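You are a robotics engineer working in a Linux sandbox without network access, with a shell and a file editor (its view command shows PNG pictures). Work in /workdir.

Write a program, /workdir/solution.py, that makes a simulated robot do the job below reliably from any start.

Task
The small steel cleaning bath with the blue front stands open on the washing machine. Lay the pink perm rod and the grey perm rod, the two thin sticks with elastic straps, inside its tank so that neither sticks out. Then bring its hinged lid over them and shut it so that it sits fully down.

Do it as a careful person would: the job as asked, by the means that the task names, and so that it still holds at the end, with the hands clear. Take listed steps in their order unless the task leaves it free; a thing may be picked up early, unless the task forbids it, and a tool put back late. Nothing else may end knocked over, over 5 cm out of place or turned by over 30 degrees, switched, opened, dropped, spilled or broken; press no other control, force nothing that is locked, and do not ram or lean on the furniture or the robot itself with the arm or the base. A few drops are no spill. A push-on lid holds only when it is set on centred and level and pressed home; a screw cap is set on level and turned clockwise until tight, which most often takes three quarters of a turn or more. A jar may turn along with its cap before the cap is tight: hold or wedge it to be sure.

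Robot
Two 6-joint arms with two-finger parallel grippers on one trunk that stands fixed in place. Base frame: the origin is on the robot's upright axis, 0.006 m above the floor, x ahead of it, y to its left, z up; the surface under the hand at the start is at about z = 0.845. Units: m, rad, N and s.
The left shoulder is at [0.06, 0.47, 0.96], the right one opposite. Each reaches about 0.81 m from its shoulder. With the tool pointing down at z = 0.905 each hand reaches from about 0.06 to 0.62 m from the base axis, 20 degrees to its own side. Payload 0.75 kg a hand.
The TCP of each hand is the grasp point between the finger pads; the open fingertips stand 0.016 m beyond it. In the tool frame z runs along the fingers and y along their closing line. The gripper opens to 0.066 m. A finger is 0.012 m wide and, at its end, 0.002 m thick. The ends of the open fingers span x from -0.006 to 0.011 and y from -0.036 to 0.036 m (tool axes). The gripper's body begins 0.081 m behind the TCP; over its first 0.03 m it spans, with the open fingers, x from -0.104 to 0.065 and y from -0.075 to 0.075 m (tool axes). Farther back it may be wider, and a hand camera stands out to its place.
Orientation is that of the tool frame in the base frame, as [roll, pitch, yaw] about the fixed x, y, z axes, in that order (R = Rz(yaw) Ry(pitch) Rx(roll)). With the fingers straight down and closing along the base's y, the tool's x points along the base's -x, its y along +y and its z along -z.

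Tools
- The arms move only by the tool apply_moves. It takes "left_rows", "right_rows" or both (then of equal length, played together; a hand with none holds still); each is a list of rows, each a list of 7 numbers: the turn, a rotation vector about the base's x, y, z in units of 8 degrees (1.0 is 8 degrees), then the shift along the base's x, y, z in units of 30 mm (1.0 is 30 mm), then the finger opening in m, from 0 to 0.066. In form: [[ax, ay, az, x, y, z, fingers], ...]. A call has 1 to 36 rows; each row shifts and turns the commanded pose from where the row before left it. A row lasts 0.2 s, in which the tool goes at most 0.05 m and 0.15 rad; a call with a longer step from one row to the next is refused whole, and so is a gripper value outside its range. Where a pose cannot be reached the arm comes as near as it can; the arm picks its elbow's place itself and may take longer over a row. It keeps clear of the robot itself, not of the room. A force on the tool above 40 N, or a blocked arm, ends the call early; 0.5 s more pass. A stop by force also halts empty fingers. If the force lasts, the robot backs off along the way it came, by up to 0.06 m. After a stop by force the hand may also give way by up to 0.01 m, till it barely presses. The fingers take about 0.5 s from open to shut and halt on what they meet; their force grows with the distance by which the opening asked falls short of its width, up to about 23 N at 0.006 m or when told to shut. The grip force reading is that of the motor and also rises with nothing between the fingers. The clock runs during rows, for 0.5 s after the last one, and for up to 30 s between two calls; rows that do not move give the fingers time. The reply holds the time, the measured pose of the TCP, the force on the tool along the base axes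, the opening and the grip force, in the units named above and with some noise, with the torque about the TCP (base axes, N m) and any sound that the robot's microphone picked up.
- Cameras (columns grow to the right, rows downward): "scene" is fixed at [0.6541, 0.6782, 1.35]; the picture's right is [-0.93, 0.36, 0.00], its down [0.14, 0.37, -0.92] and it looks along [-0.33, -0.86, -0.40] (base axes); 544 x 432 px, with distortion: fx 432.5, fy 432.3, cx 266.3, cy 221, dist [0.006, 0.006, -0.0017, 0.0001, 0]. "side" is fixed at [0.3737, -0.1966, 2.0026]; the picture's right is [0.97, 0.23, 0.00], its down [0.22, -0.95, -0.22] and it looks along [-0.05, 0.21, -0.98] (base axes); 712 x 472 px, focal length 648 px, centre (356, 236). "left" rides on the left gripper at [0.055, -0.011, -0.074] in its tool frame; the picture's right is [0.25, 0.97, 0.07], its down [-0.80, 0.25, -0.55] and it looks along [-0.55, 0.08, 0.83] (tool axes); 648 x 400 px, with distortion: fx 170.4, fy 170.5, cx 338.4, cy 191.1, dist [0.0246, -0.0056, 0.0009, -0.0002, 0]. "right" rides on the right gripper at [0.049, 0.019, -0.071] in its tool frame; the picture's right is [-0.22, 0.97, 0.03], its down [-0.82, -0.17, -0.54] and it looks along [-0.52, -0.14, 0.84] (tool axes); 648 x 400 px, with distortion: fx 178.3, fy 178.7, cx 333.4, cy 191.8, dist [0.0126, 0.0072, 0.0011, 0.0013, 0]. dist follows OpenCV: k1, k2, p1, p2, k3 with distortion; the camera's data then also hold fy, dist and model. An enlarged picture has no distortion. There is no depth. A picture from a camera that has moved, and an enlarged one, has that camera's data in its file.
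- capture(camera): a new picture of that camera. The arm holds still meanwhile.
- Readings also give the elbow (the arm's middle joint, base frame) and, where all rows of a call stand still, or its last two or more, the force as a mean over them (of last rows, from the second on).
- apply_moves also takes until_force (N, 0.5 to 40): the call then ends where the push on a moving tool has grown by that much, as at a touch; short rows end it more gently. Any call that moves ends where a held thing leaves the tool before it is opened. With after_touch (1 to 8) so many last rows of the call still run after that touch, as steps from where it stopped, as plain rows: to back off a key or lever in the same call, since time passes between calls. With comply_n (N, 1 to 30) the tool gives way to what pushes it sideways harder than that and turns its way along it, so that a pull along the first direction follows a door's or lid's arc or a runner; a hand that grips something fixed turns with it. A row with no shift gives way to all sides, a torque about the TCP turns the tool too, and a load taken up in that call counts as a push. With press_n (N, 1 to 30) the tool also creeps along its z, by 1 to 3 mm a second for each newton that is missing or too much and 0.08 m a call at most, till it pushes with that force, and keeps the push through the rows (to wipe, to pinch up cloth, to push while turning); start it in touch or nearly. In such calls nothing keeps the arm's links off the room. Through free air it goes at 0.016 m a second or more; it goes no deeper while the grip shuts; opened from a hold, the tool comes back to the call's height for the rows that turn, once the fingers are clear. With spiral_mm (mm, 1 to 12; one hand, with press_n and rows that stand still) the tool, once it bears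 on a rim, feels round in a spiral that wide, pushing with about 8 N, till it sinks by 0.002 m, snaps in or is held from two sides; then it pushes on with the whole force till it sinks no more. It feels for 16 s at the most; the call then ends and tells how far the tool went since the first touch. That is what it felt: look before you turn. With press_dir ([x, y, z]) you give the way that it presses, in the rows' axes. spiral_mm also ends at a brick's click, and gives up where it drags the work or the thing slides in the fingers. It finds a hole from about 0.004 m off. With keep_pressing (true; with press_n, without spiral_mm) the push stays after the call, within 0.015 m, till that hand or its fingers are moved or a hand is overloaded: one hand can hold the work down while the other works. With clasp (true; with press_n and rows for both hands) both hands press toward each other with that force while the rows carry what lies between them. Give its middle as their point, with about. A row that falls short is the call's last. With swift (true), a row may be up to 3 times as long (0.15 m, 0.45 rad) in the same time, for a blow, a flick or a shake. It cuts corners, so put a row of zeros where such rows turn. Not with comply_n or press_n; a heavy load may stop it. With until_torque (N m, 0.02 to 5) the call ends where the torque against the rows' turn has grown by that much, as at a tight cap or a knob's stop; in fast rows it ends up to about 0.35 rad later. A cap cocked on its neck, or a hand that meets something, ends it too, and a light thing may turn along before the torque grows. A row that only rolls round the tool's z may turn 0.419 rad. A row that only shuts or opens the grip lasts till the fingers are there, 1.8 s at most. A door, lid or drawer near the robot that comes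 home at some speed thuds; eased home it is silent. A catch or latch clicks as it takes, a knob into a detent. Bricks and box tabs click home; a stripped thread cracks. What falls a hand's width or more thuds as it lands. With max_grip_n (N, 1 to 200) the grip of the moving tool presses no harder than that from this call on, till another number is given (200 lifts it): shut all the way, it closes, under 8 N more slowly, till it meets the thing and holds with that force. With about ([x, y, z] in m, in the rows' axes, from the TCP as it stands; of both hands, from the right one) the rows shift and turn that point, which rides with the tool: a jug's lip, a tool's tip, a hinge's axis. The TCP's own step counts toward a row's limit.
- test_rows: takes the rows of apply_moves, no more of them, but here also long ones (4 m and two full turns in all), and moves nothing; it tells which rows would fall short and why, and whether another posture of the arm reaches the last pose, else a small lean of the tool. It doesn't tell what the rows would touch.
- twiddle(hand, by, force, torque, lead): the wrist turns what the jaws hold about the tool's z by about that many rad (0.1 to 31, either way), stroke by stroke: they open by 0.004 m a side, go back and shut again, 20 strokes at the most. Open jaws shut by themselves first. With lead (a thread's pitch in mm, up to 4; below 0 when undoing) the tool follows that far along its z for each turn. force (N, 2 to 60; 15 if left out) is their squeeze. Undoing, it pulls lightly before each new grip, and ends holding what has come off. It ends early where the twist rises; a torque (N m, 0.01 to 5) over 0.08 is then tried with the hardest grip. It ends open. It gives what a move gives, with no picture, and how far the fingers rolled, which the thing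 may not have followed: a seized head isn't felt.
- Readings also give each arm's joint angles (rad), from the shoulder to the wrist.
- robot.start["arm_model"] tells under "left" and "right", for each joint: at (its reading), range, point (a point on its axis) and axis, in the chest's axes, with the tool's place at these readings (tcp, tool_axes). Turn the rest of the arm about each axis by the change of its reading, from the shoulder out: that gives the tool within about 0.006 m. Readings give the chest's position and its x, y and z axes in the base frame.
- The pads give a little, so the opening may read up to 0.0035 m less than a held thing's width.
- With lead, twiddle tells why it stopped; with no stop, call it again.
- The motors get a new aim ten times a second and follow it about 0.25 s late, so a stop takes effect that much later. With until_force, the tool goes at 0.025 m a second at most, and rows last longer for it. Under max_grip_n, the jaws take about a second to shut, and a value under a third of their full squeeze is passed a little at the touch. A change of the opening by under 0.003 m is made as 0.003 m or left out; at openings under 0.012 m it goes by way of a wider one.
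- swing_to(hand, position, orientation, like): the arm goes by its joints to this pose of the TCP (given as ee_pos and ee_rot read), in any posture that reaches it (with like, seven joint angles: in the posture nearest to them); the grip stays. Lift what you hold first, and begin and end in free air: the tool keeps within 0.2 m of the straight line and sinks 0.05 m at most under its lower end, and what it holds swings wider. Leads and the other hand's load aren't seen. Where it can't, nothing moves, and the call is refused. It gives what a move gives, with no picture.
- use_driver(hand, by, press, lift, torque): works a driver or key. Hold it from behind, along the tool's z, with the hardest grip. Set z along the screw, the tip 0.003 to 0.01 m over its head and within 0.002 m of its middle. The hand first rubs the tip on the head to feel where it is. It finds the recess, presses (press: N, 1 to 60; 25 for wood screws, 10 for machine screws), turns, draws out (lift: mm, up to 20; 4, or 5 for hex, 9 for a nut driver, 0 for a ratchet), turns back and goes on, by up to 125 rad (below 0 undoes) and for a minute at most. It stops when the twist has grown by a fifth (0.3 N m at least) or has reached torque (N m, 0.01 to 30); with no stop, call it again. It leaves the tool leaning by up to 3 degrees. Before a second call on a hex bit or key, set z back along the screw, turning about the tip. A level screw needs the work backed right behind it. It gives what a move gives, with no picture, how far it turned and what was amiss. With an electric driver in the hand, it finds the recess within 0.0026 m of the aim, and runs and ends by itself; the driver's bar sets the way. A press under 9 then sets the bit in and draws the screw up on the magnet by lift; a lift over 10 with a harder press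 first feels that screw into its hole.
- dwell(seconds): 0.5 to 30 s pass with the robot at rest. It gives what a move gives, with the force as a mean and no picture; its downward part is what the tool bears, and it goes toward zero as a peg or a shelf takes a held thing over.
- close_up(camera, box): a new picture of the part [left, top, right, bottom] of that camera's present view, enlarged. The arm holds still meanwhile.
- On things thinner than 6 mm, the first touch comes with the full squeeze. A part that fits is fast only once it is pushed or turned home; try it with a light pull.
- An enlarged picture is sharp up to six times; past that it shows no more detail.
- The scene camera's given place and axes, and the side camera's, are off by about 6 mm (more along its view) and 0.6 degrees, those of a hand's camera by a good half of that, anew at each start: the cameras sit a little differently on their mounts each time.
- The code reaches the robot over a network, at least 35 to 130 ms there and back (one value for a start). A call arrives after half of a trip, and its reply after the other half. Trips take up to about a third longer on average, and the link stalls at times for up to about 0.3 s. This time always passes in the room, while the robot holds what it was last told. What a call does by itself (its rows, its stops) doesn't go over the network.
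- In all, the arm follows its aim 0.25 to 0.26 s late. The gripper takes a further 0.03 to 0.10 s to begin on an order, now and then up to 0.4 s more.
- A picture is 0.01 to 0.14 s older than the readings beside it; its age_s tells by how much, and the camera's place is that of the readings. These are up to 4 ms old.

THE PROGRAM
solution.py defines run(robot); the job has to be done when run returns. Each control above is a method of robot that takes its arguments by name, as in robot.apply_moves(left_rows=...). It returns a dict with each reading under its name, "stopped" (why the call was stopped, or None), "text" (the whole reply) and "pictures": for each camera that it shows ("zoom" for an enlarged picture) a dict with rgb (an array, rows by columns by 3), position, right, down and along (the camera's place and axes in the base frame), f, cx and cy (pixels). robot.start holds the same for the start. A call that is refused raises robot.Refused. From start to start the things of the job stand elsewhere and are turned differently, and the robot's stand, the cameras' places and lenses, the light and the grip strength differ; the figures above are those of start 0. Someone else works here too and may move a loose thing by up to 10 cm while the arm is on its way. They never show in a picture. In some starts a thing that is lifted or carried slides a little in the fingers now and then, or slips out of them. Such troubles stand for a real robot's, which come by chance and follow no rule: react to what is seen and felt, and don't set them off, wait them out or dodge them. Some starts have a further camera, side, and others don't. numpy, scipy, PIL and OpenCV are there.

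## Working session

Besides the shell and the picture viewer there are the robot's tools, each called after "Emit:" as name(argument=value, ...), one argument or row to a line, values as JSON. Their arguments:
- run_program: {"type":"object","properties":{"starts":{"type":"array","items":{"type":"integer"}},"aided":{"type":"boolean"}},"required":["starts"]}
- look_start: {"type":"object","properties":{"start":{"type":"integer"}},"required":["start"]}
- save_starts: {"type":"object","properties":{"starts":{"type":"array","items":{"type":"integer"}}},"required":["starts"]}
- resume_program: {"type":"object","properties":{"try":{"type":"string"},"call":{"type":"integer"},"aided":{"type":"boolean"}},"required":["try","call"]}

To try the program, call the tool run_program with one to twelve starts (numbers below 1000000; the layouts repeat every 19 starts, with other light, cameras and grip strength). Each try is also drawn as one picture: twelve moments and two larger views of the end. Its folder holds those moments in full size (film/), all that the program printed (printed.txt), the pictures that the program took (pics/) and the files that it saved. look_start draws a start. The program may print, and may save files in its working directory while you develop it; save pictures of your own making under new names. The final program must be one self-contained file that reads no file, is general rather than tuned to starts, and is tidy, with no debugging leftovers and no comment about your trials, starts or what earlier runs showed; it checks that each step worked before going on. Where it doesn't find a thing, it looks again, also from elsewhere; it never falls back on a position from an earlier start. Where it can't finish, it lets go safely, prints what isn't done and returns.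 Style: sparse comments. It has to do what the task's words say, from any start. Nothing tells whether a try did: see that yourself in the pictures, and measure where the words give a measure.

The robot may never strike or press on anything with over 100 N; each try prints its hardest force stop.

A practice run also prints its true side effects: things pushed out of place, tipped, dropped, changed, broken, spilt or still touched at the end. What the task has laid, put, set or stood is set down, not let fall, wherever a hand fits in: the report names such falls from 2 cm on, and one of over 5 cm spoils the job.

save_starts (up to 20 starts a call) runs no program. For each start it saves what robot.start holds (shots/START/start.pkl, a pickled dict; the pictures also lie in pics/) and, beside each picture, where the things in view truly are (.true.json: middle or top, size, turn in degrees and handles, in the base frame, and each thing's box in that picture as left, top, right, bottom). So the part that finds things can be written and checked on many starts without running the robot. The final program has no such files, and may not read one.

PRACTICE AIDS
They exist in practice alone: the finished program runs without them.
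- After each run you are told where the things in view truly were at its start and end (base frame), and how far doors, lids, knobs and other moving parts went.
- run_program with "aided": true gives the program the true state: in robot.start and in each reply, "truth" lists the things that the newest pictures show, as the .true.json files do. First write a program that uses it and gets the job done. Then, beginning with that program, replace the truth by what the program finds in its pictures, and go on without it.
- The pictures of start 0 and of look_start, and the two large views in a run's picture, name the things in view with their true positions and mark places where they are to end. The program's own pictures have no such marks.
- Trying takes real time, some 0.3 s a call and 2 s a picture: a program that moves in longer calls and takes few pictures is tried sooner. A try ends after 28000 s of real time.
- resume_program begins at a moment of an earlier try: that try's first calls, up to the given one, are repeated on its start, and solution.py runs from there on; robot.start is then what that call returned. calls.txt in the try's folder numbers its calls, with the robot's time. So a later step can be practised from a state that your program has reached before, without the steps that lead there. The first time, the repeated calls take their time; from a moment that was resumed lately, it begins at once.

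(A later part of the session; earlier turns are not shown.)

```bash
cd /workdir && cat src/1_robot.py src/5_move.py
```

```text
"""Lay both perm rods in the cleaning bath and shut its lid."""
import copy
import itertools
from dataclasses import dataclass, replace
from functools import reduce

import cv2
import numpy as np
from scipy.interpolate import RegularGridInterpolator
from scipy.spatial import cKDTree
from scipy.spatial.transform import Rotation

X, Y, Z = np.eye(3)
WIDE_OPEN = 0.066
TIP = np.array([0.003, 0.0, 0.016])  # middle of the fingertips, tool frame
SURFACE = 0.85  # rough height of the work top
WORK_AREA = ((0.2, 0.9), (-0.5, 0.5))


class Setback(Exception):
    """A step did not work out."""


# ---------------------------------------------------------------- geometry

def turn(vector):
    vector = np.asarray(vector, float)
    return Rotation.from_rotvec(vector.reshape(-1, 3)).as_matrix().reshape(vector.shape + (3,))


def about(axis, angle):
    return turn(scaled(angle, axis))


def turn_vector(matrix):
    return Rotation.from_matrix(matrix).as_rotvec()


def inverse(matrix):
    return np.swapaxes(matrix, -1, -2)


def norm(vector):
    return np.sqrt(np.einsum("...i,...i", vector, vector))


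def unit(vector):
    return vector / np.maximum(norm(vector), 1e-9)[..., None]


def vec(*parts):
    return np.stack(np.broadcast_arrays(*parts), -1).astype(float)


def scaled(factors, vectors):
    return np.asarray(factors)[..., None] * vectors


def posed(place, axes, points):
    """Points of the tool frame in the base frame."""
    return place[..., None, :] + points @ inverse(axes)


def grid(*axes):
    return np.stack(np.meshgrid(*axes, indexing="ij"), -1).reshape(-1, len(axes))


def wrap(angle, period=2 * np.pi):
    return (angle + period / 2) % period - period / 2


def corner_distance(*beyond):
    """Signed distance from a solid, given how far a point lies beyond each of its square-set faces."""
    return np.sqrt(sum(np.maximum(way, 0) ** 2 for way in beyond)) + np.minimum(reduce(np.maximum, beyond), 0)


def box_distance(points, centre, half):
    return corner_distance(*[np.abs(points[..., k] - centre[k]) - half[k] for k in range(len(half))])


def crowding(room, least, plenty):
    """A cost: 0 with plenty of room, 1 with the least that will do, rising steeply below that."""
    lack = np.maximum(plenty - room, 0) / (plenty - least)
    return np.where(lack < 1, lack ** 2, 15 * lack - 14)


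def minimise(cost, bounds, size=50, rounds=50):
    """Differential evolution: the lowest cost within bounds and its parameters."""
    dice = np.random.default_rng(0)
    low, high = np.transpose(bounds)
    pool = dice.uniform(low, high, (20 * size, len(low)))
    costs = np.concatenate([cost(*part.T) for part in np.split(pool, 20)])
    pool, costs = pool[costs.argsort()[:size]], np.sort(costs)[:size]
    for k in range(rounds):
        leaders = pool[dice.choice(costs.argsort()[:max(5, size - 2 * k)], size)]
        first, second = pool[dice.integers(size, size=(2, size))]
        trials = pool + dice.uniform(0.2, 0.8, (size, 1)) * (leaders - pool + first - second)
        nudged = pool + dice.normal(size=pool.shape) * (high - low) * 0.06 * (1 - k / rounds)
        trials = np.clip(np.where(dice.random((size, 1)) < 0.3 + k / rounds, trials, nudged), low, high)
        trial_costs = cost(*trials.T)
        better = trial_costs < costs
        pool[better], costs[better] = trials[better], trial_costs[better]
    return costs.min(), pool[costs.argmin()]


def peaks(places, scores, spacing, count):
    """Indices of the best scores whose places lie at least spacing apart."""
    scores, found = np.array(scores, float), []
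    while len(found) < count and np.isfinite(scores).any():
        found.append(int(scores.argmax()))
        scores[(np.abs(places - places[found[-1]]) < spacing).all(1)] = -np.inf
    return found


# ---------------------------------------------------------------- the robot's shape and joints

def loft(*sections, spacing=0.014):
    """Points on a solid given by rectangular sections (z, x from, x to, y from, y to)."""
    points = []
    for first, second in itertools.pairwise(sections):
        for z, x0, x1, y0, y1 in np.linspace(first, second, 2 + int(abs(first[0] - second[0]) / spacing)):
            layer = grid(np.linspace(x0, x1, 2 + int((x1 - x0) / spacing)),
                         np.linspace(y0, y1, 2 + int((y1 - y0) / spacing)), [z])
            points.append(layer[np.isin(layer[:, 0], (x0, x1)) | np.isin(layer[:, 1], (y0, y1))])
    return np.unique(np.vstack(points).round(4), axis=0)


FINGER = loft((0.016, -0.004, 0.010, 0, 0.002), (-0.020, -0.019, 0.020, 0.002, 0.017),
              (-0.048, -0.029, 0.031, 0.005, 0.026), (-0.076, -0.021, 0.021, 0.006, 0.026))
PALM = [loft((-0.075, -0.021, 0.021, -0.076, 0.076), (-0.100, -0.024, 0.024, -0.076, 0.076), spacing=0.02),
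        loft((-0.096, -0.106, -0.095, -0.025, 0.025), (-0.118, -0.117, -0.035, -0.025, 0.025),
             (-0.140, -0.080, -0.035, -0.025, 0.025), spacing=0.026),
        loft((-0.100, -0.036, 0.034, -0.033, 0.033), (-0.220, -0.033, 0.033, -0.033, 0.033), spacing=0.036)]
CAMERA_BODY = loft((0.005, -0.012, 0.012, -0.013, 0.013), (-0.022, -0.012, 0.014, -0.013, 0.013))
FINGER_POINTS = 2 * len(FINGER)


class Kinematics:
    """Closed-form kinematics of one arm; joint vectors leave out the fixed third joint."""

    def __init__(self, model, chest):
        points, angles = np.array(model["point"]), model["at"]
        self.sense = np.sign(model["axis"][0][2])
        self.shoulder = points[1] + chest
        self.upper = norm(points[3] - points[1])
        self.fore = norm(points[5] - points[3])
        self.hand = norm(np.array(model["tcp"]) - points[5])
        self.kink = angles[3] - np.arccos(unit(points[3] - points[1]) @ unit(points[5] - points[3]))
        self.low, self.high = np.delete(model["range"], 2, 0).T

    def forward(self, joints):
        """TCP, tool axes and elbow."""
        q = np.moveaxis(joints, -1, 0)
        pan = about(Z, self.sense * q[0])
        elbow = self.shoulder + self.upper * (pan @ about(Y, q[1] + self.kink))[..., 2]
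        fore = pan @ about(Y, q[1] + q[2])
        axes = fore @ about(Z, self.sense * q[3]) @ about(Y, q[4]) @ about(Z, self.sense * q[5])
        return elbow + self.fore * fore[..., 2] + self.hand * axes[..., 2], axes, elbow

    def solve(self, place, axes):
        """Joints for a pose; a pose out of reach gives an overstretched elbow."""
        wrist = place - self.hand * axes[..., 2] - self.shoulder
        pan = np.arctan2(wrist[..., 1], wrist[..., 0])
        cosine = (norm(wrist) ** 2 - self.upper ** 2 - self.fore ** 2) / (2 * self.upper * self.fore)
        bend = np.arccos(np.clip(cosine, -1, 1)) - np.maximum(cosine - 1, 0)
        lift = (np.arctan2(norm(wrist[..., :2]), wrist[..., 2])
                - np.arctan2(self.fore * np.sin(bend), self.upper + self.fore * np.cos(bend)))
        rest = inverse(about(Z, pan) @ about(Y, lift + bend)) @ axes
        return vec(self.sense * pan, lift - self.kink, bend + self.kink,
                   self.sense * np.arctan2(rest[..., 1, 2], rest[..., 0, 2]),
                   np.arccos(np.clip(rest[..., 2, 2], -1, 1)),
                   self.sense * np.arctan2(rest[..., 2, 1], -rest[..., 2, 0]))

    def strain(self, joints):
        """A cost that grows near the joints' ends and near a straight elbow or wrist."""
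        return (crowding(np.minimum(joints - self.low, self.high - joints).min(-1), 0.08, 0.3)
                + crowding(joints[..., 2] - self.kink, 0.5, 0.9) + crowding(joints[..., 4], 0.3, 0.6)
                + crowding(-np.abs(joints[..., 3]), -1.9, -1.4))

    def links(self, joints):
        """Points along the middle of the upper arm and the forearm."""
        place, axes, elbow = self.forward(joints)
        return (np.linspace(self.shoulder, elbow, 5, axis=-2),
                np.linspace(elbow, place - self.hand * axes[..., 2], 10, axis=-2))


# ---------------------------------------------------------------- moving and looking

TURN_UNIT, SHIFT_UNIT, MAX_ROWS = np.radians(8), 0.03, 36
SIGHT = unit(np.array([-0.25, 0, 1]))  # where a hand's camera sees past the fingers, tool frame
PIVOT = -0.07 * Z  # the point of the tool whose error changes least
FIXED_SLACK, HAND_SLACK = np.repeat((0.012, 0.008), 3), np.repeat((0.06, 0.01), 3)  # doubt in turn and place


def picture_pose(picture):
    return np.array(picture["position"], float), np.column_stack([picture[key] for key in ("right", "down", "along")])


class Camera:
    """A camera and what is known of the error in its pose. A hand shares the error of its camera."""

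    def __init__(self, rig, name, arm=None):
        self.rig, self.name, self.arm = rig, name, arm
        self.first_picture = rig.robot.start["pictures"][name]
        self.twist, self.shift = np.eye(3), np.zeros(3)
        self.slack = HAND_SLACK if arm else FIXED_SLACK

    def _lever(self):
        return self.arm.pose[1] @ (self.arm.lens - PIVOT) if self.arm else np.zeros(3)

    def true_pose(self, origin, axes):
        return origin + self.shift + (self.twist - np.eye(3)) @ self._lever(), self.twist @ axes

    def learn(self, view):
        """Take over the correction of a view that was taken from where the camera is now."""
        twist = turn(view.fix[:3]) @ self.twist
        self.shift = self.shift + view.fix[3:] + (self.twist - twist) @ self._lever()
        self.twist = twist
        self.slack = HAND_SLACK * np.repeat((0.35, 0.7), 3) if self.arm else FIXED_SLACK / 10

    def look(self, point=None, radius=None):
        """A new view, enlarged round the point where that is possible."""
        box = self._box(point, radius) if radius else None
        if box:
            picture = self.rig.robot.close_up(camera=self.name, box=box)["pictures"]["zoom"]
        else:
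            picture = self.rig.robot.capture(camera=self.name)["pictures"][self.name]
        return View(self, picture, [part for arm in self.rig.arms for part in arm.parts()])

    def _box(self, point, radius):
        first = self.first_picture
        origin, axes = self.true_pose(*(self.arm.lens_pose if self.arm else picture_pose(first)))
        local, size = (point - origin) @ axes, np.array(np.shape(first["rgb"])[1::-1])
        if local[2] < radius:
            return None
        pixel = first["f"] * local[:2] / local[2] + (first["cx"], first["cy"])
        half = size * max(radius * first["f"] / local[2] / size[1], 1 / 12)
        if half[0] > 0.47 * size[0] or (pixel < 0).any() or (pixel > size).any():
            return None
        pixel = np.clip(pixel, half, size - half)
        return np.rint([*(pixel - half), *(pixel + half)]).astype(int).tolist()


class Arm:
    """One arm. Poses are (TCP, tool axes); pose and aim are as the motors read them, all others are true."""

    def __init__(self, rig, name):
        self.rig, self.name = rig, name
        self.model = Kinematics(rig.readings["arm_model"][name], rig.readings["chest position"])
        self.camera = Camera(rig, name, self)
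        self.aim = place, axes = self.pose
        self.opening = min(self.gap, WIDE_OPEN)
        origin, lens_axes = picture_pose(self.camera.first_picture)
        self.lens, self.lens_axes = (origin - place) @ axes, axes.T @ lens_axes

    def _reading(self, key):
        return np.array(self.rig.readings[f"{self.name}_{key}"], float)

    @property
    def pose(self):
        return self._reading("ee_pos"), Rotation.from_euler("xyz", self._reading("ee_rot")).as_matrix()

    @property
    def gap(self):
        return float(self._reading("finger_gap"))

    @property
    def holds_rod(self):
        return self.opening == 0 and 0.003 < self.gap < 0.017

    @property
    def lens_pose(self):
        place, axes = self.pose
        return place + axes @ self.lens, axes @ self.lens_axes

    @property
    def true_pose(self):
        return self.as_true(*self.pose)

    def as_true(self, place, axes):
        true_axes = self.camera.twist @ axes
        return place + self.camera.shift + (axes - true_axes) @ PIVOT, true_axes

    def joints_for(self, place, axes):
        read_axes = self.camera.twist.T @ axes
        return self.model.solve(place - self.camera.shift + (axes - read_axes) @ PIVOT, read_axes)

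    def _hand_parts(self, gap):
        finger = FINGER + Y * gap / 2
        return [finger, finger * [1, -1, 1], *PALM]

    def shape(self, gap):
        return np.vstack([*self._hand_parts(gap), CAMERA_BODY + self.lens])

    def parts(self):
        corners = grid(*[(-0.035, 0.035)] * 3)
        return ([posed(*self.true_pose, part) for part in self._hand_parts(self.gap)]
                + [(link[:, None] + corners).reshape(-1, 3) for link in self.model.links(self.model.solve(*self.pose))])

    def _play(self, aims, pace):
        rows = []
        for place, axes in aims:
            shift, spin = place - self.aim[0], turn_vector(axes @ self.aim[1].T)
            count = int(max(norm(shift) / pace, norm(spin) / min(0.14, 5 * pace))) + 1
            rows += [[*(spin / count / TURN_UNIT).tolist(), *(shift / count / SHIFT_UNIT).tolist(), self.opening]] * count
            self.aim = place, axes
        for first in range(0, len(rows), MAX_ROWS):
            reply = self.rig.robot.apply_moves(**{f"{self.name}_rows": rows[first:first + MAX_ROWS]})
            self.rig.readings.update(reply)
            if reply["stopped"]:
                self.aim = self.pose
                raise Setback(f"the {self.name} arm was stopped: {reply['stopped']}")

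    def set_opening(self, opening):
        self.opening = float(opening)
        self._play([self.aim] * 4, 1)

    def follow(self, postures, pace=0.03):
        """Go through postures, the first of which is the present one. The aim's lead fades on the way."""
        lead = self.model.solve(*self.aim) - postures[0]
        aims = self.model.forward(postures + scaled(np.linspace(1, 0.5, len(postures)), lead))[:2]
        aims = list(zip(*aims))
        self._play(aims[1:] + aims[-1:], pace)

    def steer(self, place, axes, pace=0.015):
        """Move the aim by what the tool lacks of a pose, so that the joints' lag is taken out."""
        now_place, now_axes = self.true_pose
        lead = np.clip(self.aim[0] - self.pose[0], -0.035, 0.035)
        twist = turn(np.clip(turn_vector(self.aim[1] @ self.pose[1].T), -0.1, 0.1))
        self._play([(self.pose[0] + lead + place - now_place, twist @ self.camera.twist.T @ axes)] * 2, pace)

    def settle(self, place, axes, tolerance=0.002):
        for _ in range(4):
            now_place, now_axes = self.true_pose
            if norm(place - now_place) < tolerance and norm(turn_vector(axes @ now_axes.T)) < 12 * tolerance:
                return
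            self.steer(place, axes)

    def lower(self, reach, beyond):
        """Go down a reach in steps, till that far beyond its end or till the tool bears on something.
        Returns the height that is left."""
        def height():
            return self.true_pose[0][2] - reach.place[2]

        patience, stalled = 0.03, 0.0
        for _ in range(30):
            before = height()
            step = min(np.clip(0.5 * (before - 0.008), 0.004, 0.018), before + beyond)
            if step < 0.001 or stalled > patience:
                break
            self.steer(reach.place + reach.lift * max(before - step, 0) / reach.lift[2] + Z * min(before - step, 0),
                       reach.axes, 0.008)
            if before - height() > 0.55 * step:
                patience, stalled = 0.0055, 0.0
            else:
                stalled += step - (before - height())
        self._play([(self.aim[0] + Z * max(stalled - 0.003, 0), self.aim[1])], 0.01)
        return height()

    def rise(self, lift):
        place, axes = self.true_pose
        for share in (0.15, 0.35, 0.65, 1.0):
            self.steer(place + share * lift, axes)


class Rig:
    """The robot with its newest readings."""

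    def __init__(self, robot):
        self.robot = robot
        self.readings = dict(robot.start)
        self.arms = [Arm(self, name) for name in ("left", "right")]
        self.fixed_cameras = [Camera(self, name) for name in ("scene", "side") if name in robot.start["pictures"]]
```

```bash
cd /workdir && cat src/2_bath.py
```

```text
# ---------------------------------------------------------------- pictures

EDGE_BINS = 12


class View:
    """A picture without distortion, with a correction (turn, shift) of its camera's given pose."""

    def __init__(self, camera, picture, robot_parts):
        self.camera, self.slack = camera, camera.slack
        self.focal = np.array([picture["f"], picture.get("fy", picture["f"])])
        self.middle = np.array([picture["cx"], picture["cy"]]) - 0.5
        self.given_origin, self.given_axes = self.origin, self.axes = camera.true_pose(*picture_pose(picture))
        self.fix = np.zeros(6)
        rgb = np.ascontiguousarray(picture["rgb"], np.uint8)
        if picture.get("dist") is not None:
            lens = np.vstack([np.column_stack([np.diag(self.focal), self.middle]), Z])
            maps = cv2.initUndistortRectifyMap(lens, np.array(picture["dist"], float), None, lens,
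                                               rgb.shape[1::-1], cv2.CV_32FC1)
            rgb = cv2.remap(rgb, *maps, cv2.INTER_CUBIC, borderMode=cv2.BORDER_REPLICATE)
        self.size = np.array(rgb.shape[1::-1])
        self.tone = np.log(cv2.GaussianBlur(rgb.astype(np.float32), (0, 0), 0.7) + 12)
        self.free = self._uncovered(robot_parts)
        self.edge_distance = self._edge_distance()

    def _uncovered(self, robot_parts):
        covered = np.zeros(self.tone.shape[:2], np.uint8)
        for part in robot_parts:
            ahead = part[self.depth(part) > 0.004]
            if len(ahead) > 2:
                cv2.fillConvexPoly(covered, cv2.convexHull(self.project(ahead).astype(np.int32)), 1)
        dark = self.tone.max(-1) < np.percentile(self.tone, 95) - 0.6
        margin = int(0.06 * self.focal[0]) if self.camera.arm else 2
        return ~(dark & (cv2.dilate(covered, np.ones((2 * margin + 1,) * 2, np.uint8)) > 0))

    def _edge_distance(self):
        """For each direction, the distance in pixels to the nearest edge that runs that way."""
        slopes = np.stack([cv2.Scharr(self.tone, -1, *order) / 32 for order in ((1, 0), (0, 1))], -1)
        grey, blue = slopes.mean(2), 0.4 * (slopes[:, :, 2] - slopes[:, :, 0])
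        self.slope = np.where((norm(blue) > norm(grey) + 0.01)[..., None], blue, grey)
        self.slope *= cv2.erode(self.free.astype(np.uint8), np.ones((5, 5), np.uint8))[..., None]
        self.faint = max(0.01, 3 * np.percentile(norm(grey), 40))
        steep = (self.slope * 100 / self.faint).astype(np.int16)
        edges = cv2.Canny(steep[..., 0].copy(), steep[..., 1].copy(), 100, 200, L2gradient=True) > 0
        heading = np.arctan2(self.slope[..., 0], -self.slope[..., 1])
        step = np.pi / EDGE_BINS
        blank = [~edges | (np.abs(wrap(heading - k * step, np.pi)) > step) for k in range(EDGE_BINS)]
        return np.stack([cv2.distanceTransform(b.astype(np.uint8), cv2.DIST_L2, 5) for b in blank]).clip(0, 999)

    def fixed(self, fix):
        view = copy.copy(self)
        view.fix = np.array(fix, float)
        view.axes, view.origin = turn(view.fix[:3]) @ self.given_axes, self.given_origin + view.fix[3:]
        return view

    def depth(self, points):
        return (points - self.origin) @ self.axes[:, 2]

    def scale(self, point):
        """Pixels per metre."""
        return self.focal[0] / max(self.depth(point), 0.6 * norm(point - self.origin))

    def project(self, points):
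        local = (points - self.origin) @ self.axes
        return np.clip(local[..., :2] / np.maximum(local[..., 2:], 1e-4) * self.focal + self.middle, -2e4, 2e4)

    def pick(self, image, pixels):
        index = np.clip(np.rint(pixels), 0, self.size - 1).astype(int)
        return image[index[..., 1], index[..., 0]]

    def blend(self, image, pixels):
        flat = pixels.reshape(-1, 2)
        padded = np.resize(flat, (len(flat) // 1024 + 1, 1024, 2)).astype(np.float32)
        values = cv2.remap(image, padded, None, cv2.INTER_LINEAR, borderMode=cv2.BORDER_REPLICATE)
        return values.reshape(-1, *image.shape[2:])[:len(flat)].reshape(pixels.shape[:-1] + image.shape[2:])

    def shows(self, pixels):
        return ((pixels > 1) & (pixels < self.size - 2)).all(-1) & self.pick(self.free, pixels)

    def edge_reward(self, tolerance):
        """Nearness to an edge of each direction, less what chance would give thereabouts."""
        near = np.exp(-0.5 * (self.edge_distance / np.float32(tolerance)) ** 2)
        return np.stack([layer - cv2.blur(layer, (int(20 * tolerance) | 1,) * 2) for layer in near])


# ---------------------------------------------------------------- the bath

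HALF_LENGTH, HALF_WIDTH, RIM, FLOAT_LEVEL, TANK_FLOOR = 0.1, 0.066, 0.121, 0.092, 0.062
HINGE = np.array([0, HALF_WIDTH, 0.128])
TIMER = np.array([0.05, -0.073, 0.055])


def outline(*paths, spacing=0.012):
    """Evenly spread points on polylines and the short strokes they stand for."""
    points, strokes = [], []
    for path in paths:
        for start, end in itertools.pairwise(np.array(path, float)):
            count = max(1, round(norm(end - start) / spacing))
            points += [start + (end - start) * (k + 0.5) / count for k in range(count)]
            strokes += [(end - start) / count] * count
    return np.array(points), np.array(strokes)


def ring(corners, z):
    """A level closed polyline, mirrored from its first quarter."""
    half = [*corners, *[(-x, y) for x, y in reversed(corners)]]
    return [(x, y, z) for x, y in [*half, *[(-x, -y) for x, y in half], half[0]]]


BODY_EDGES = outline(
    *[ring([(HALF_LENGTH, HALF_WIDTH)], z) for z in (0.008, 0.060, RIM)],
    ring([(0.0915, 0.0575)], RIM),
    ring([(0.0885, 0.035), (0.080, 0.048), (0.059, 0.0535)], RIM),
    *[[(x, y, 0.008), (x, y, RIM)] for x, y, _ in ring([(HALF_LENGTH, HALF_WIDTH)], 0)[:4]],
    [(x, -HALF_WIDTH, 0.057 + z) for x, z, _ in ring([(0.093, 0.042)], 0)])
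LID_EDGES = outline(
    [(x, y - 0.07, z) for x, y, z in ring([(0.101, 0.0665)], -0.002)],
    *[[(-x, -0.107, 0.002), (-x, -0.107, z - 0.006), (0.006 - x, -0.107, z),
       (x - 0.006, -0.107, z), (x, -0.107, z - 0.006), (x, -0.107, 0.002)]
      for x, z in ((0.0225, 0.019), (0.0295, 0.026))])


@dataclass(frozen=True)
class Bath:
    """Own frame: origin under the middle, y toward the hinge. The lid's frame is the same when shut."""
    x: float
    y: float
    z: float
    yaw: float
    lid: float

    @property
    def numbers(self):
        return np.array([self.x, self.y, self.z, self.yaw, self.lid])

    @property
    def foot(self):
        return self.numbers[:3]

    @property
    def top(self):
        return self.foot + RIM * Z

    @property
    def axes(self):
        return about(Z, self.yaw)

    def to_base(self, points):
        return self.foot + np.asarray(points) @ self.axes.T

    def to_own(self, points):
        return (points - self.foot) @ self.axes

    def own_edges(self):
        swing = about(X, -self.lid).T
        return (np.vstack([BODY_EDGES[0], HINGE + LID_EDGES[0] @ swing]),
                np.vstack([BODY_EDGES[1], LID_EDGES[1] @ swing]))

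    def hides_own(self, points, eye, margin=-0.002):
        """Whether the body or the lid lies between the eye and points, all in the bath's frame."""
        def crosses(start, end, centre, half):
            ends = [(np.add(centre, side * np.array(half)) - start) / (end - start + 1e-12) for side in (-1, 1)]
            enter = reduce(np.maximum, np.moveaxis(np.minimum(*ends), -1, 0))
            leave = reduce(np.minimum, np.moveaxis(np.maximum(*ends), -1, 0))
            return (enter < leave) & (leave > 0) & (enter < 1)

        swing, sight = about(X, -self.lid), eye - points
        at_rim = points + scaled((RIM - points[..., 2]) / np.maximum(sight[..., 2], 1e-6), sight)
        through_opening = (tank_room(points) > 0) & (tank_room(at_rim) > margin)
        return (crosses(points, eye, Z * RIM / 2, np.add((HALF_LENGTH, HALF_WIDTH, RIM / 2), margin)) & ~through_opening
                | crosses((points - HINGE) @ swing, (eye - HINGE) @ swing, (0, -0.07, -0.002),
                          np.add((0.101, 0.0665, 0.0022), margin)))

    def hides(self, points, eye, margin=0.0):
        return self.hides_own(self.to_own(points), self.to_own(eye), margin)

    def edges_in(self, view):
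        """Pixels of the edge points, their strokes in pixels and which of them can be seen."""
        points, strokes = self.own_edges()
        pixels = view.project(self.to_base(points))
        seen = view.shows(pixels) & ~self.hides_own(points, self.to_own(view.origin))
        return pixels, 10 * (view.project(self.to_base(points + strokes / 10)) - pixels), seen

    def body_distance(self, points):
        own = self.to_own(points)
        wall = np.maximum(box_distance(own, (0, 0), (HALF_LENGTH, HALF_WIDTH)), tank_room(own))
        return np.minimum(corner_distance(wall, own[..., 2] - RIM), norm(own - TIMER) - 0.024)

    def lid_distance(self, points, angle=None):
        own = (self.to_own(points) - HINGE) @ about(-X, self.lid if angle is None else angle)
        return np.minimum(box_distance(own, (0, -0.07, -0.002), (0.102, 0.068, 0.003)),
                          box_distance(own, (0, -0.107, 0.013), (0.03, 0.005, 0.014)))


def tank_room(own):
    """How far points in the bath's frame lie within the tank's walls."""
    return 0.025 - box_distance(own, (0, 0), (0.06, 0.0255))


LIKELY_BATH = Bath(0.45, 0.0, SURFACE, 0.0, np.radians(96))
BATH_DOUBT, KNOWN_BATH = np.array([1.0, 1.0, 0.008, 1e3, 0.15]), np.array([1e-4] * 4 + [0.02])


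def direction_bins(strokes):
    return np.rint(np.arctan2(strokes[..., 1], strokes[..., 0]) * EDGE_BINS / np.pi).astype(int) % EDGE_BINS


def edge_match(bath, view, part=slice(None)):
    """The share of the bath's visible edges found in the picture, and their visible length in metres."""
    pixels, strokes, seen = (values[part] for values in bath.edges_in(view))
    scale = view.scale(bath.top)
    column, row = np.rint(pixels[seen]).astype(int).T
    miss = view.edge_distance[direction_bins(strokes[seen]), row, column]
    lengths = np.minimum(norm(strokes[seen]) / scale, 0.014)
    found = lengths @ np.exp(-0.5 * (miss / max(1.2, 0.0015 * scale)) ** 2)
    return found / (lengths.sum() + 0.05), lengths.sum()


def nearest_edges(bath, view, reach):
    """For each edge point the picture's edge next to it: its pixel, its normal and a weight."""
    pixels, strokes, seen = bath.edges_in(view)
    scale = view.scale(bath.top)
    along = unit(strokes)
    normals = along[:, ::-1] * [-1, 1]
    spread = max(1.2, reach * scale)
    steps = np.linspace(-2 * spread, 2 * spread, 2 * int(max(8, 2 * spread)) + 1)
    slopes = view.blend(view.slope, pixels[:, None] + steps[:, None] * normals[:, None])
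    strength = np.maximum(np.abs((slopes * normals[:, None]).sum(-1))
                          - 2 * np.abs((slopes * along[:, None]).sum(-1)), 0)
    crest = (strength >= np.roll(strength, 1, 1)) & (strength >= np.roll(strength, -1, 1))
    merit = crest * strength ** 2 / (strength ** 2 + (1.5 * view.faint) ** 2) * np.exp(-0.5 * (steps / spread) ** 2)
    weights = seen * merit.max(1) * np.minimum(norm(strokes) / scale / 0.012, 1)
    noise = max(1.5, 0.002 * scale)
    return pixels + steps[merit.argmax(1), None] * normals, normals * np.sqrt(weights)[:, None] / noise


def fit_bath(bath, views, prior=LIKELY_BATH, doubt=BATH_DOUBT, reaches=(8, 6, 5, 4, 3, 2, 2, 1.5)):
    """Adjust the bath and the cameras' corrections together till the edges agree."""
    def unpack(state):
        return Bath(*state[:5]), [view.fixed(fix) for view, fix in zip(views, state[5:].reshape(-1, 6))]

    def misfit(state, targets):
        trial, cameras = unpack(state)
        points = trial.to_base(trial.own_edges()[0])
        return np.concatenate([((view.project(points) - pixels) * normals).sum(-1)
                               for view, (pixels, normals) in zip(cameras, targets)]
                              + [(state[:5] - prior.numbers) / doubt]
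                              + [view.fix / view.slack for view in cameras])

    state = np.concatenate([bath.numbers] + [view.fix for view in views])
    for millimetres in reaches:
        trial, cameras = unpack(state)
        targets = [nearest_edges(trial, view, millimetres / 1000) for view in cameras]
        now = misfit(state, targets)
        slopes = np.column_stack([(misfit(state + 1e-5 * step, targets) - now) / 1e-5
                                  for step in np.eye(len(state))])
        state = state - np.linalg.lstsq(slopes, now, rcond=None)[0]
    return unpack(state)


def search_bath(view, count=8):
    """Likely poses of the open bath from one picture."""
    cell = 0.048
    yaws = np.radians(np.arange(-180, 180, 5))
    spins = about(Z, yaws)
    points, strokes = (values[::2] for values in LIKELY_BATH.own_edges())
    turned, turned_ends = points @ inverse(spins), (points + strokes) @ inverse(spins)
    reward = view.edge_reward(max(1.3, 0.004 * view.scale(LIKELY_BATH.top))).ravel()
    shifts = grid(*[np.arange(0.003 - cell / 2, cell / 2, 0.006)] * 2, [0])
    width, height = view.size
    poses, scores = [], []
    for foot in grid(np.arange(0.25, 0.8, cell), np.arange(-0.36, 0.37, cell), [SURFACE]):
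        top = foot + RIM * Z
        pixels = view.project(foot + turned)
        lines = view.project(foot + turned_ends) - pixels
        seen = view.shows(pixels) & ~LIKELY_BATH.hides_own(points, ((view.origin - foot) @ spins)[:, None])
        weights = seen * np.minimum(norm(lines) / view.scale(top), 0.014)
        index = direction_bins(lines) * width * height + np.rint(pixels).astype(int) @ [1, width]
        offsets = np.rint(view.project(top + shifts) - view.project(top)).astype(int) @ [1, width]
        total = np.einsum("yp,yps->ys", weights, reward.take(index[..., None] + offsets, mode="clip"))
        poses.append(np.column_stack([foot + shifts[total.argmax(1)], yaws]))
        scores.append(total.max(1) / np.sqrt(weights.sum(1) + 0.3))
    poses = np.vstack(poses)
    return [Bath(*poses[k], LIKELY_BATH.lid)
            for k in peaks(poses, np.concatenate(scores), (0.025, 0.025, 1, 0.2), count)]


def register(bath, view, doubt, sweep=0.15):
    """Find how a hand's camera is really turned from the bath in its picture."""
    points, _ = bath.own_edges()
    _, strokes, _ = bath.edges_in(view)
    seen = ~bath.hides_own(points, bath.to_own(view.origin))
    rays = bath.to_base(points[seen]) - view.origin
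    ahead = unit(bath.top - view.origin)
    across = unit(np.cross(ahead, view.axes[:, 1]))
    swings = np.linspace(-sweep, sweep, 27)
    trials = grid(swings, swings, np.linspace(-0.7 * sweep, 0.7 * sweep, 7))
    turns = turn(trials @ [across, np.cross(ahead, across), ahead])
    pixels = view.project(view.origin + rays @ turns)
    column, row = np.moveaxis(np.clip(np.rint(pixels), 0, view.size - 1).astype(int), -1, 0)
    scale = view.scale(bath.top)
    reward = view.edge_reward(max(1.3, 0.004 * scale))[direction_bins(strokes[seen]), row, column]
    scores = (reward * view.shows(pixels)) @ np.minimum(norm(strokes[seen]) / scale, 0.014)
    fits = []
    for k in peaks(trials, scores, sweep * np.array([0.12, 0.12, 0.3]), 8):
        trial = view.fixed([*turn_vector(turns[k] @ turn(view.fix[:3])), *view.fix[3:]])
        found, (camera,) = fit_bath(bath, [trial], bath, doubt)
        fits.append((found, camera))
    return max(fits, key=lambda fit: evidence(fit[0], [fit[1]]))


def evidence(bath, views):
    """Matched edge length beyond chance, less a price for unlikely camera corrections."""
    total = 0.0
    for view in views:
        share, length = edge_match(bath, view)
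        total += (share - 0.4) * length - 0.004 * norm(view.fix / view.slack) ** 2
    return total



def locate_bath(views):
    """The bath and corrected views that fit best, or None if nothing fits well."""
    fits = sorted((fit_bath(guess, [view]) for view in views for guess in search_bath(view)),
                  key=lambda fit: -evidence(*fit))
    guesses = [bath for bath, _ in fits[:3]] + [replace(fits[0][0], yaw=fits[0][0].yaw + np.pi, lid=LIKELY_BATH.lid)]
    fits = [fit_bath(guess, [register(guess, view, KNOWN_BATH, 3 * view.slack[0])[1] for view in views]) for guess in guesses]
    bath, views = max(fits, key=lambda fit: evidence(*fit))
    return (bath, views) if evidence(bath, views) > 0.3 else None


def measure_lid(bath, views):
    """The lid's angle, and how well the pictures bear it out."""
    angle = max(np.radians(np.arange(0, 103, 1.5)), key=lambda lid: evidence(replace(bath, lid=lid), views))
    bath = replace(bath, lid=angle)
    bath, views = fit_bath(bath, views, bath, np.array([0.004, 0.004, 0.001, 0.03, 0.03]), (3, 3, 2, 2, 1.5))
    return replace(bath, lid=max(bath.lid, 0)), evidence(bath, views)
```

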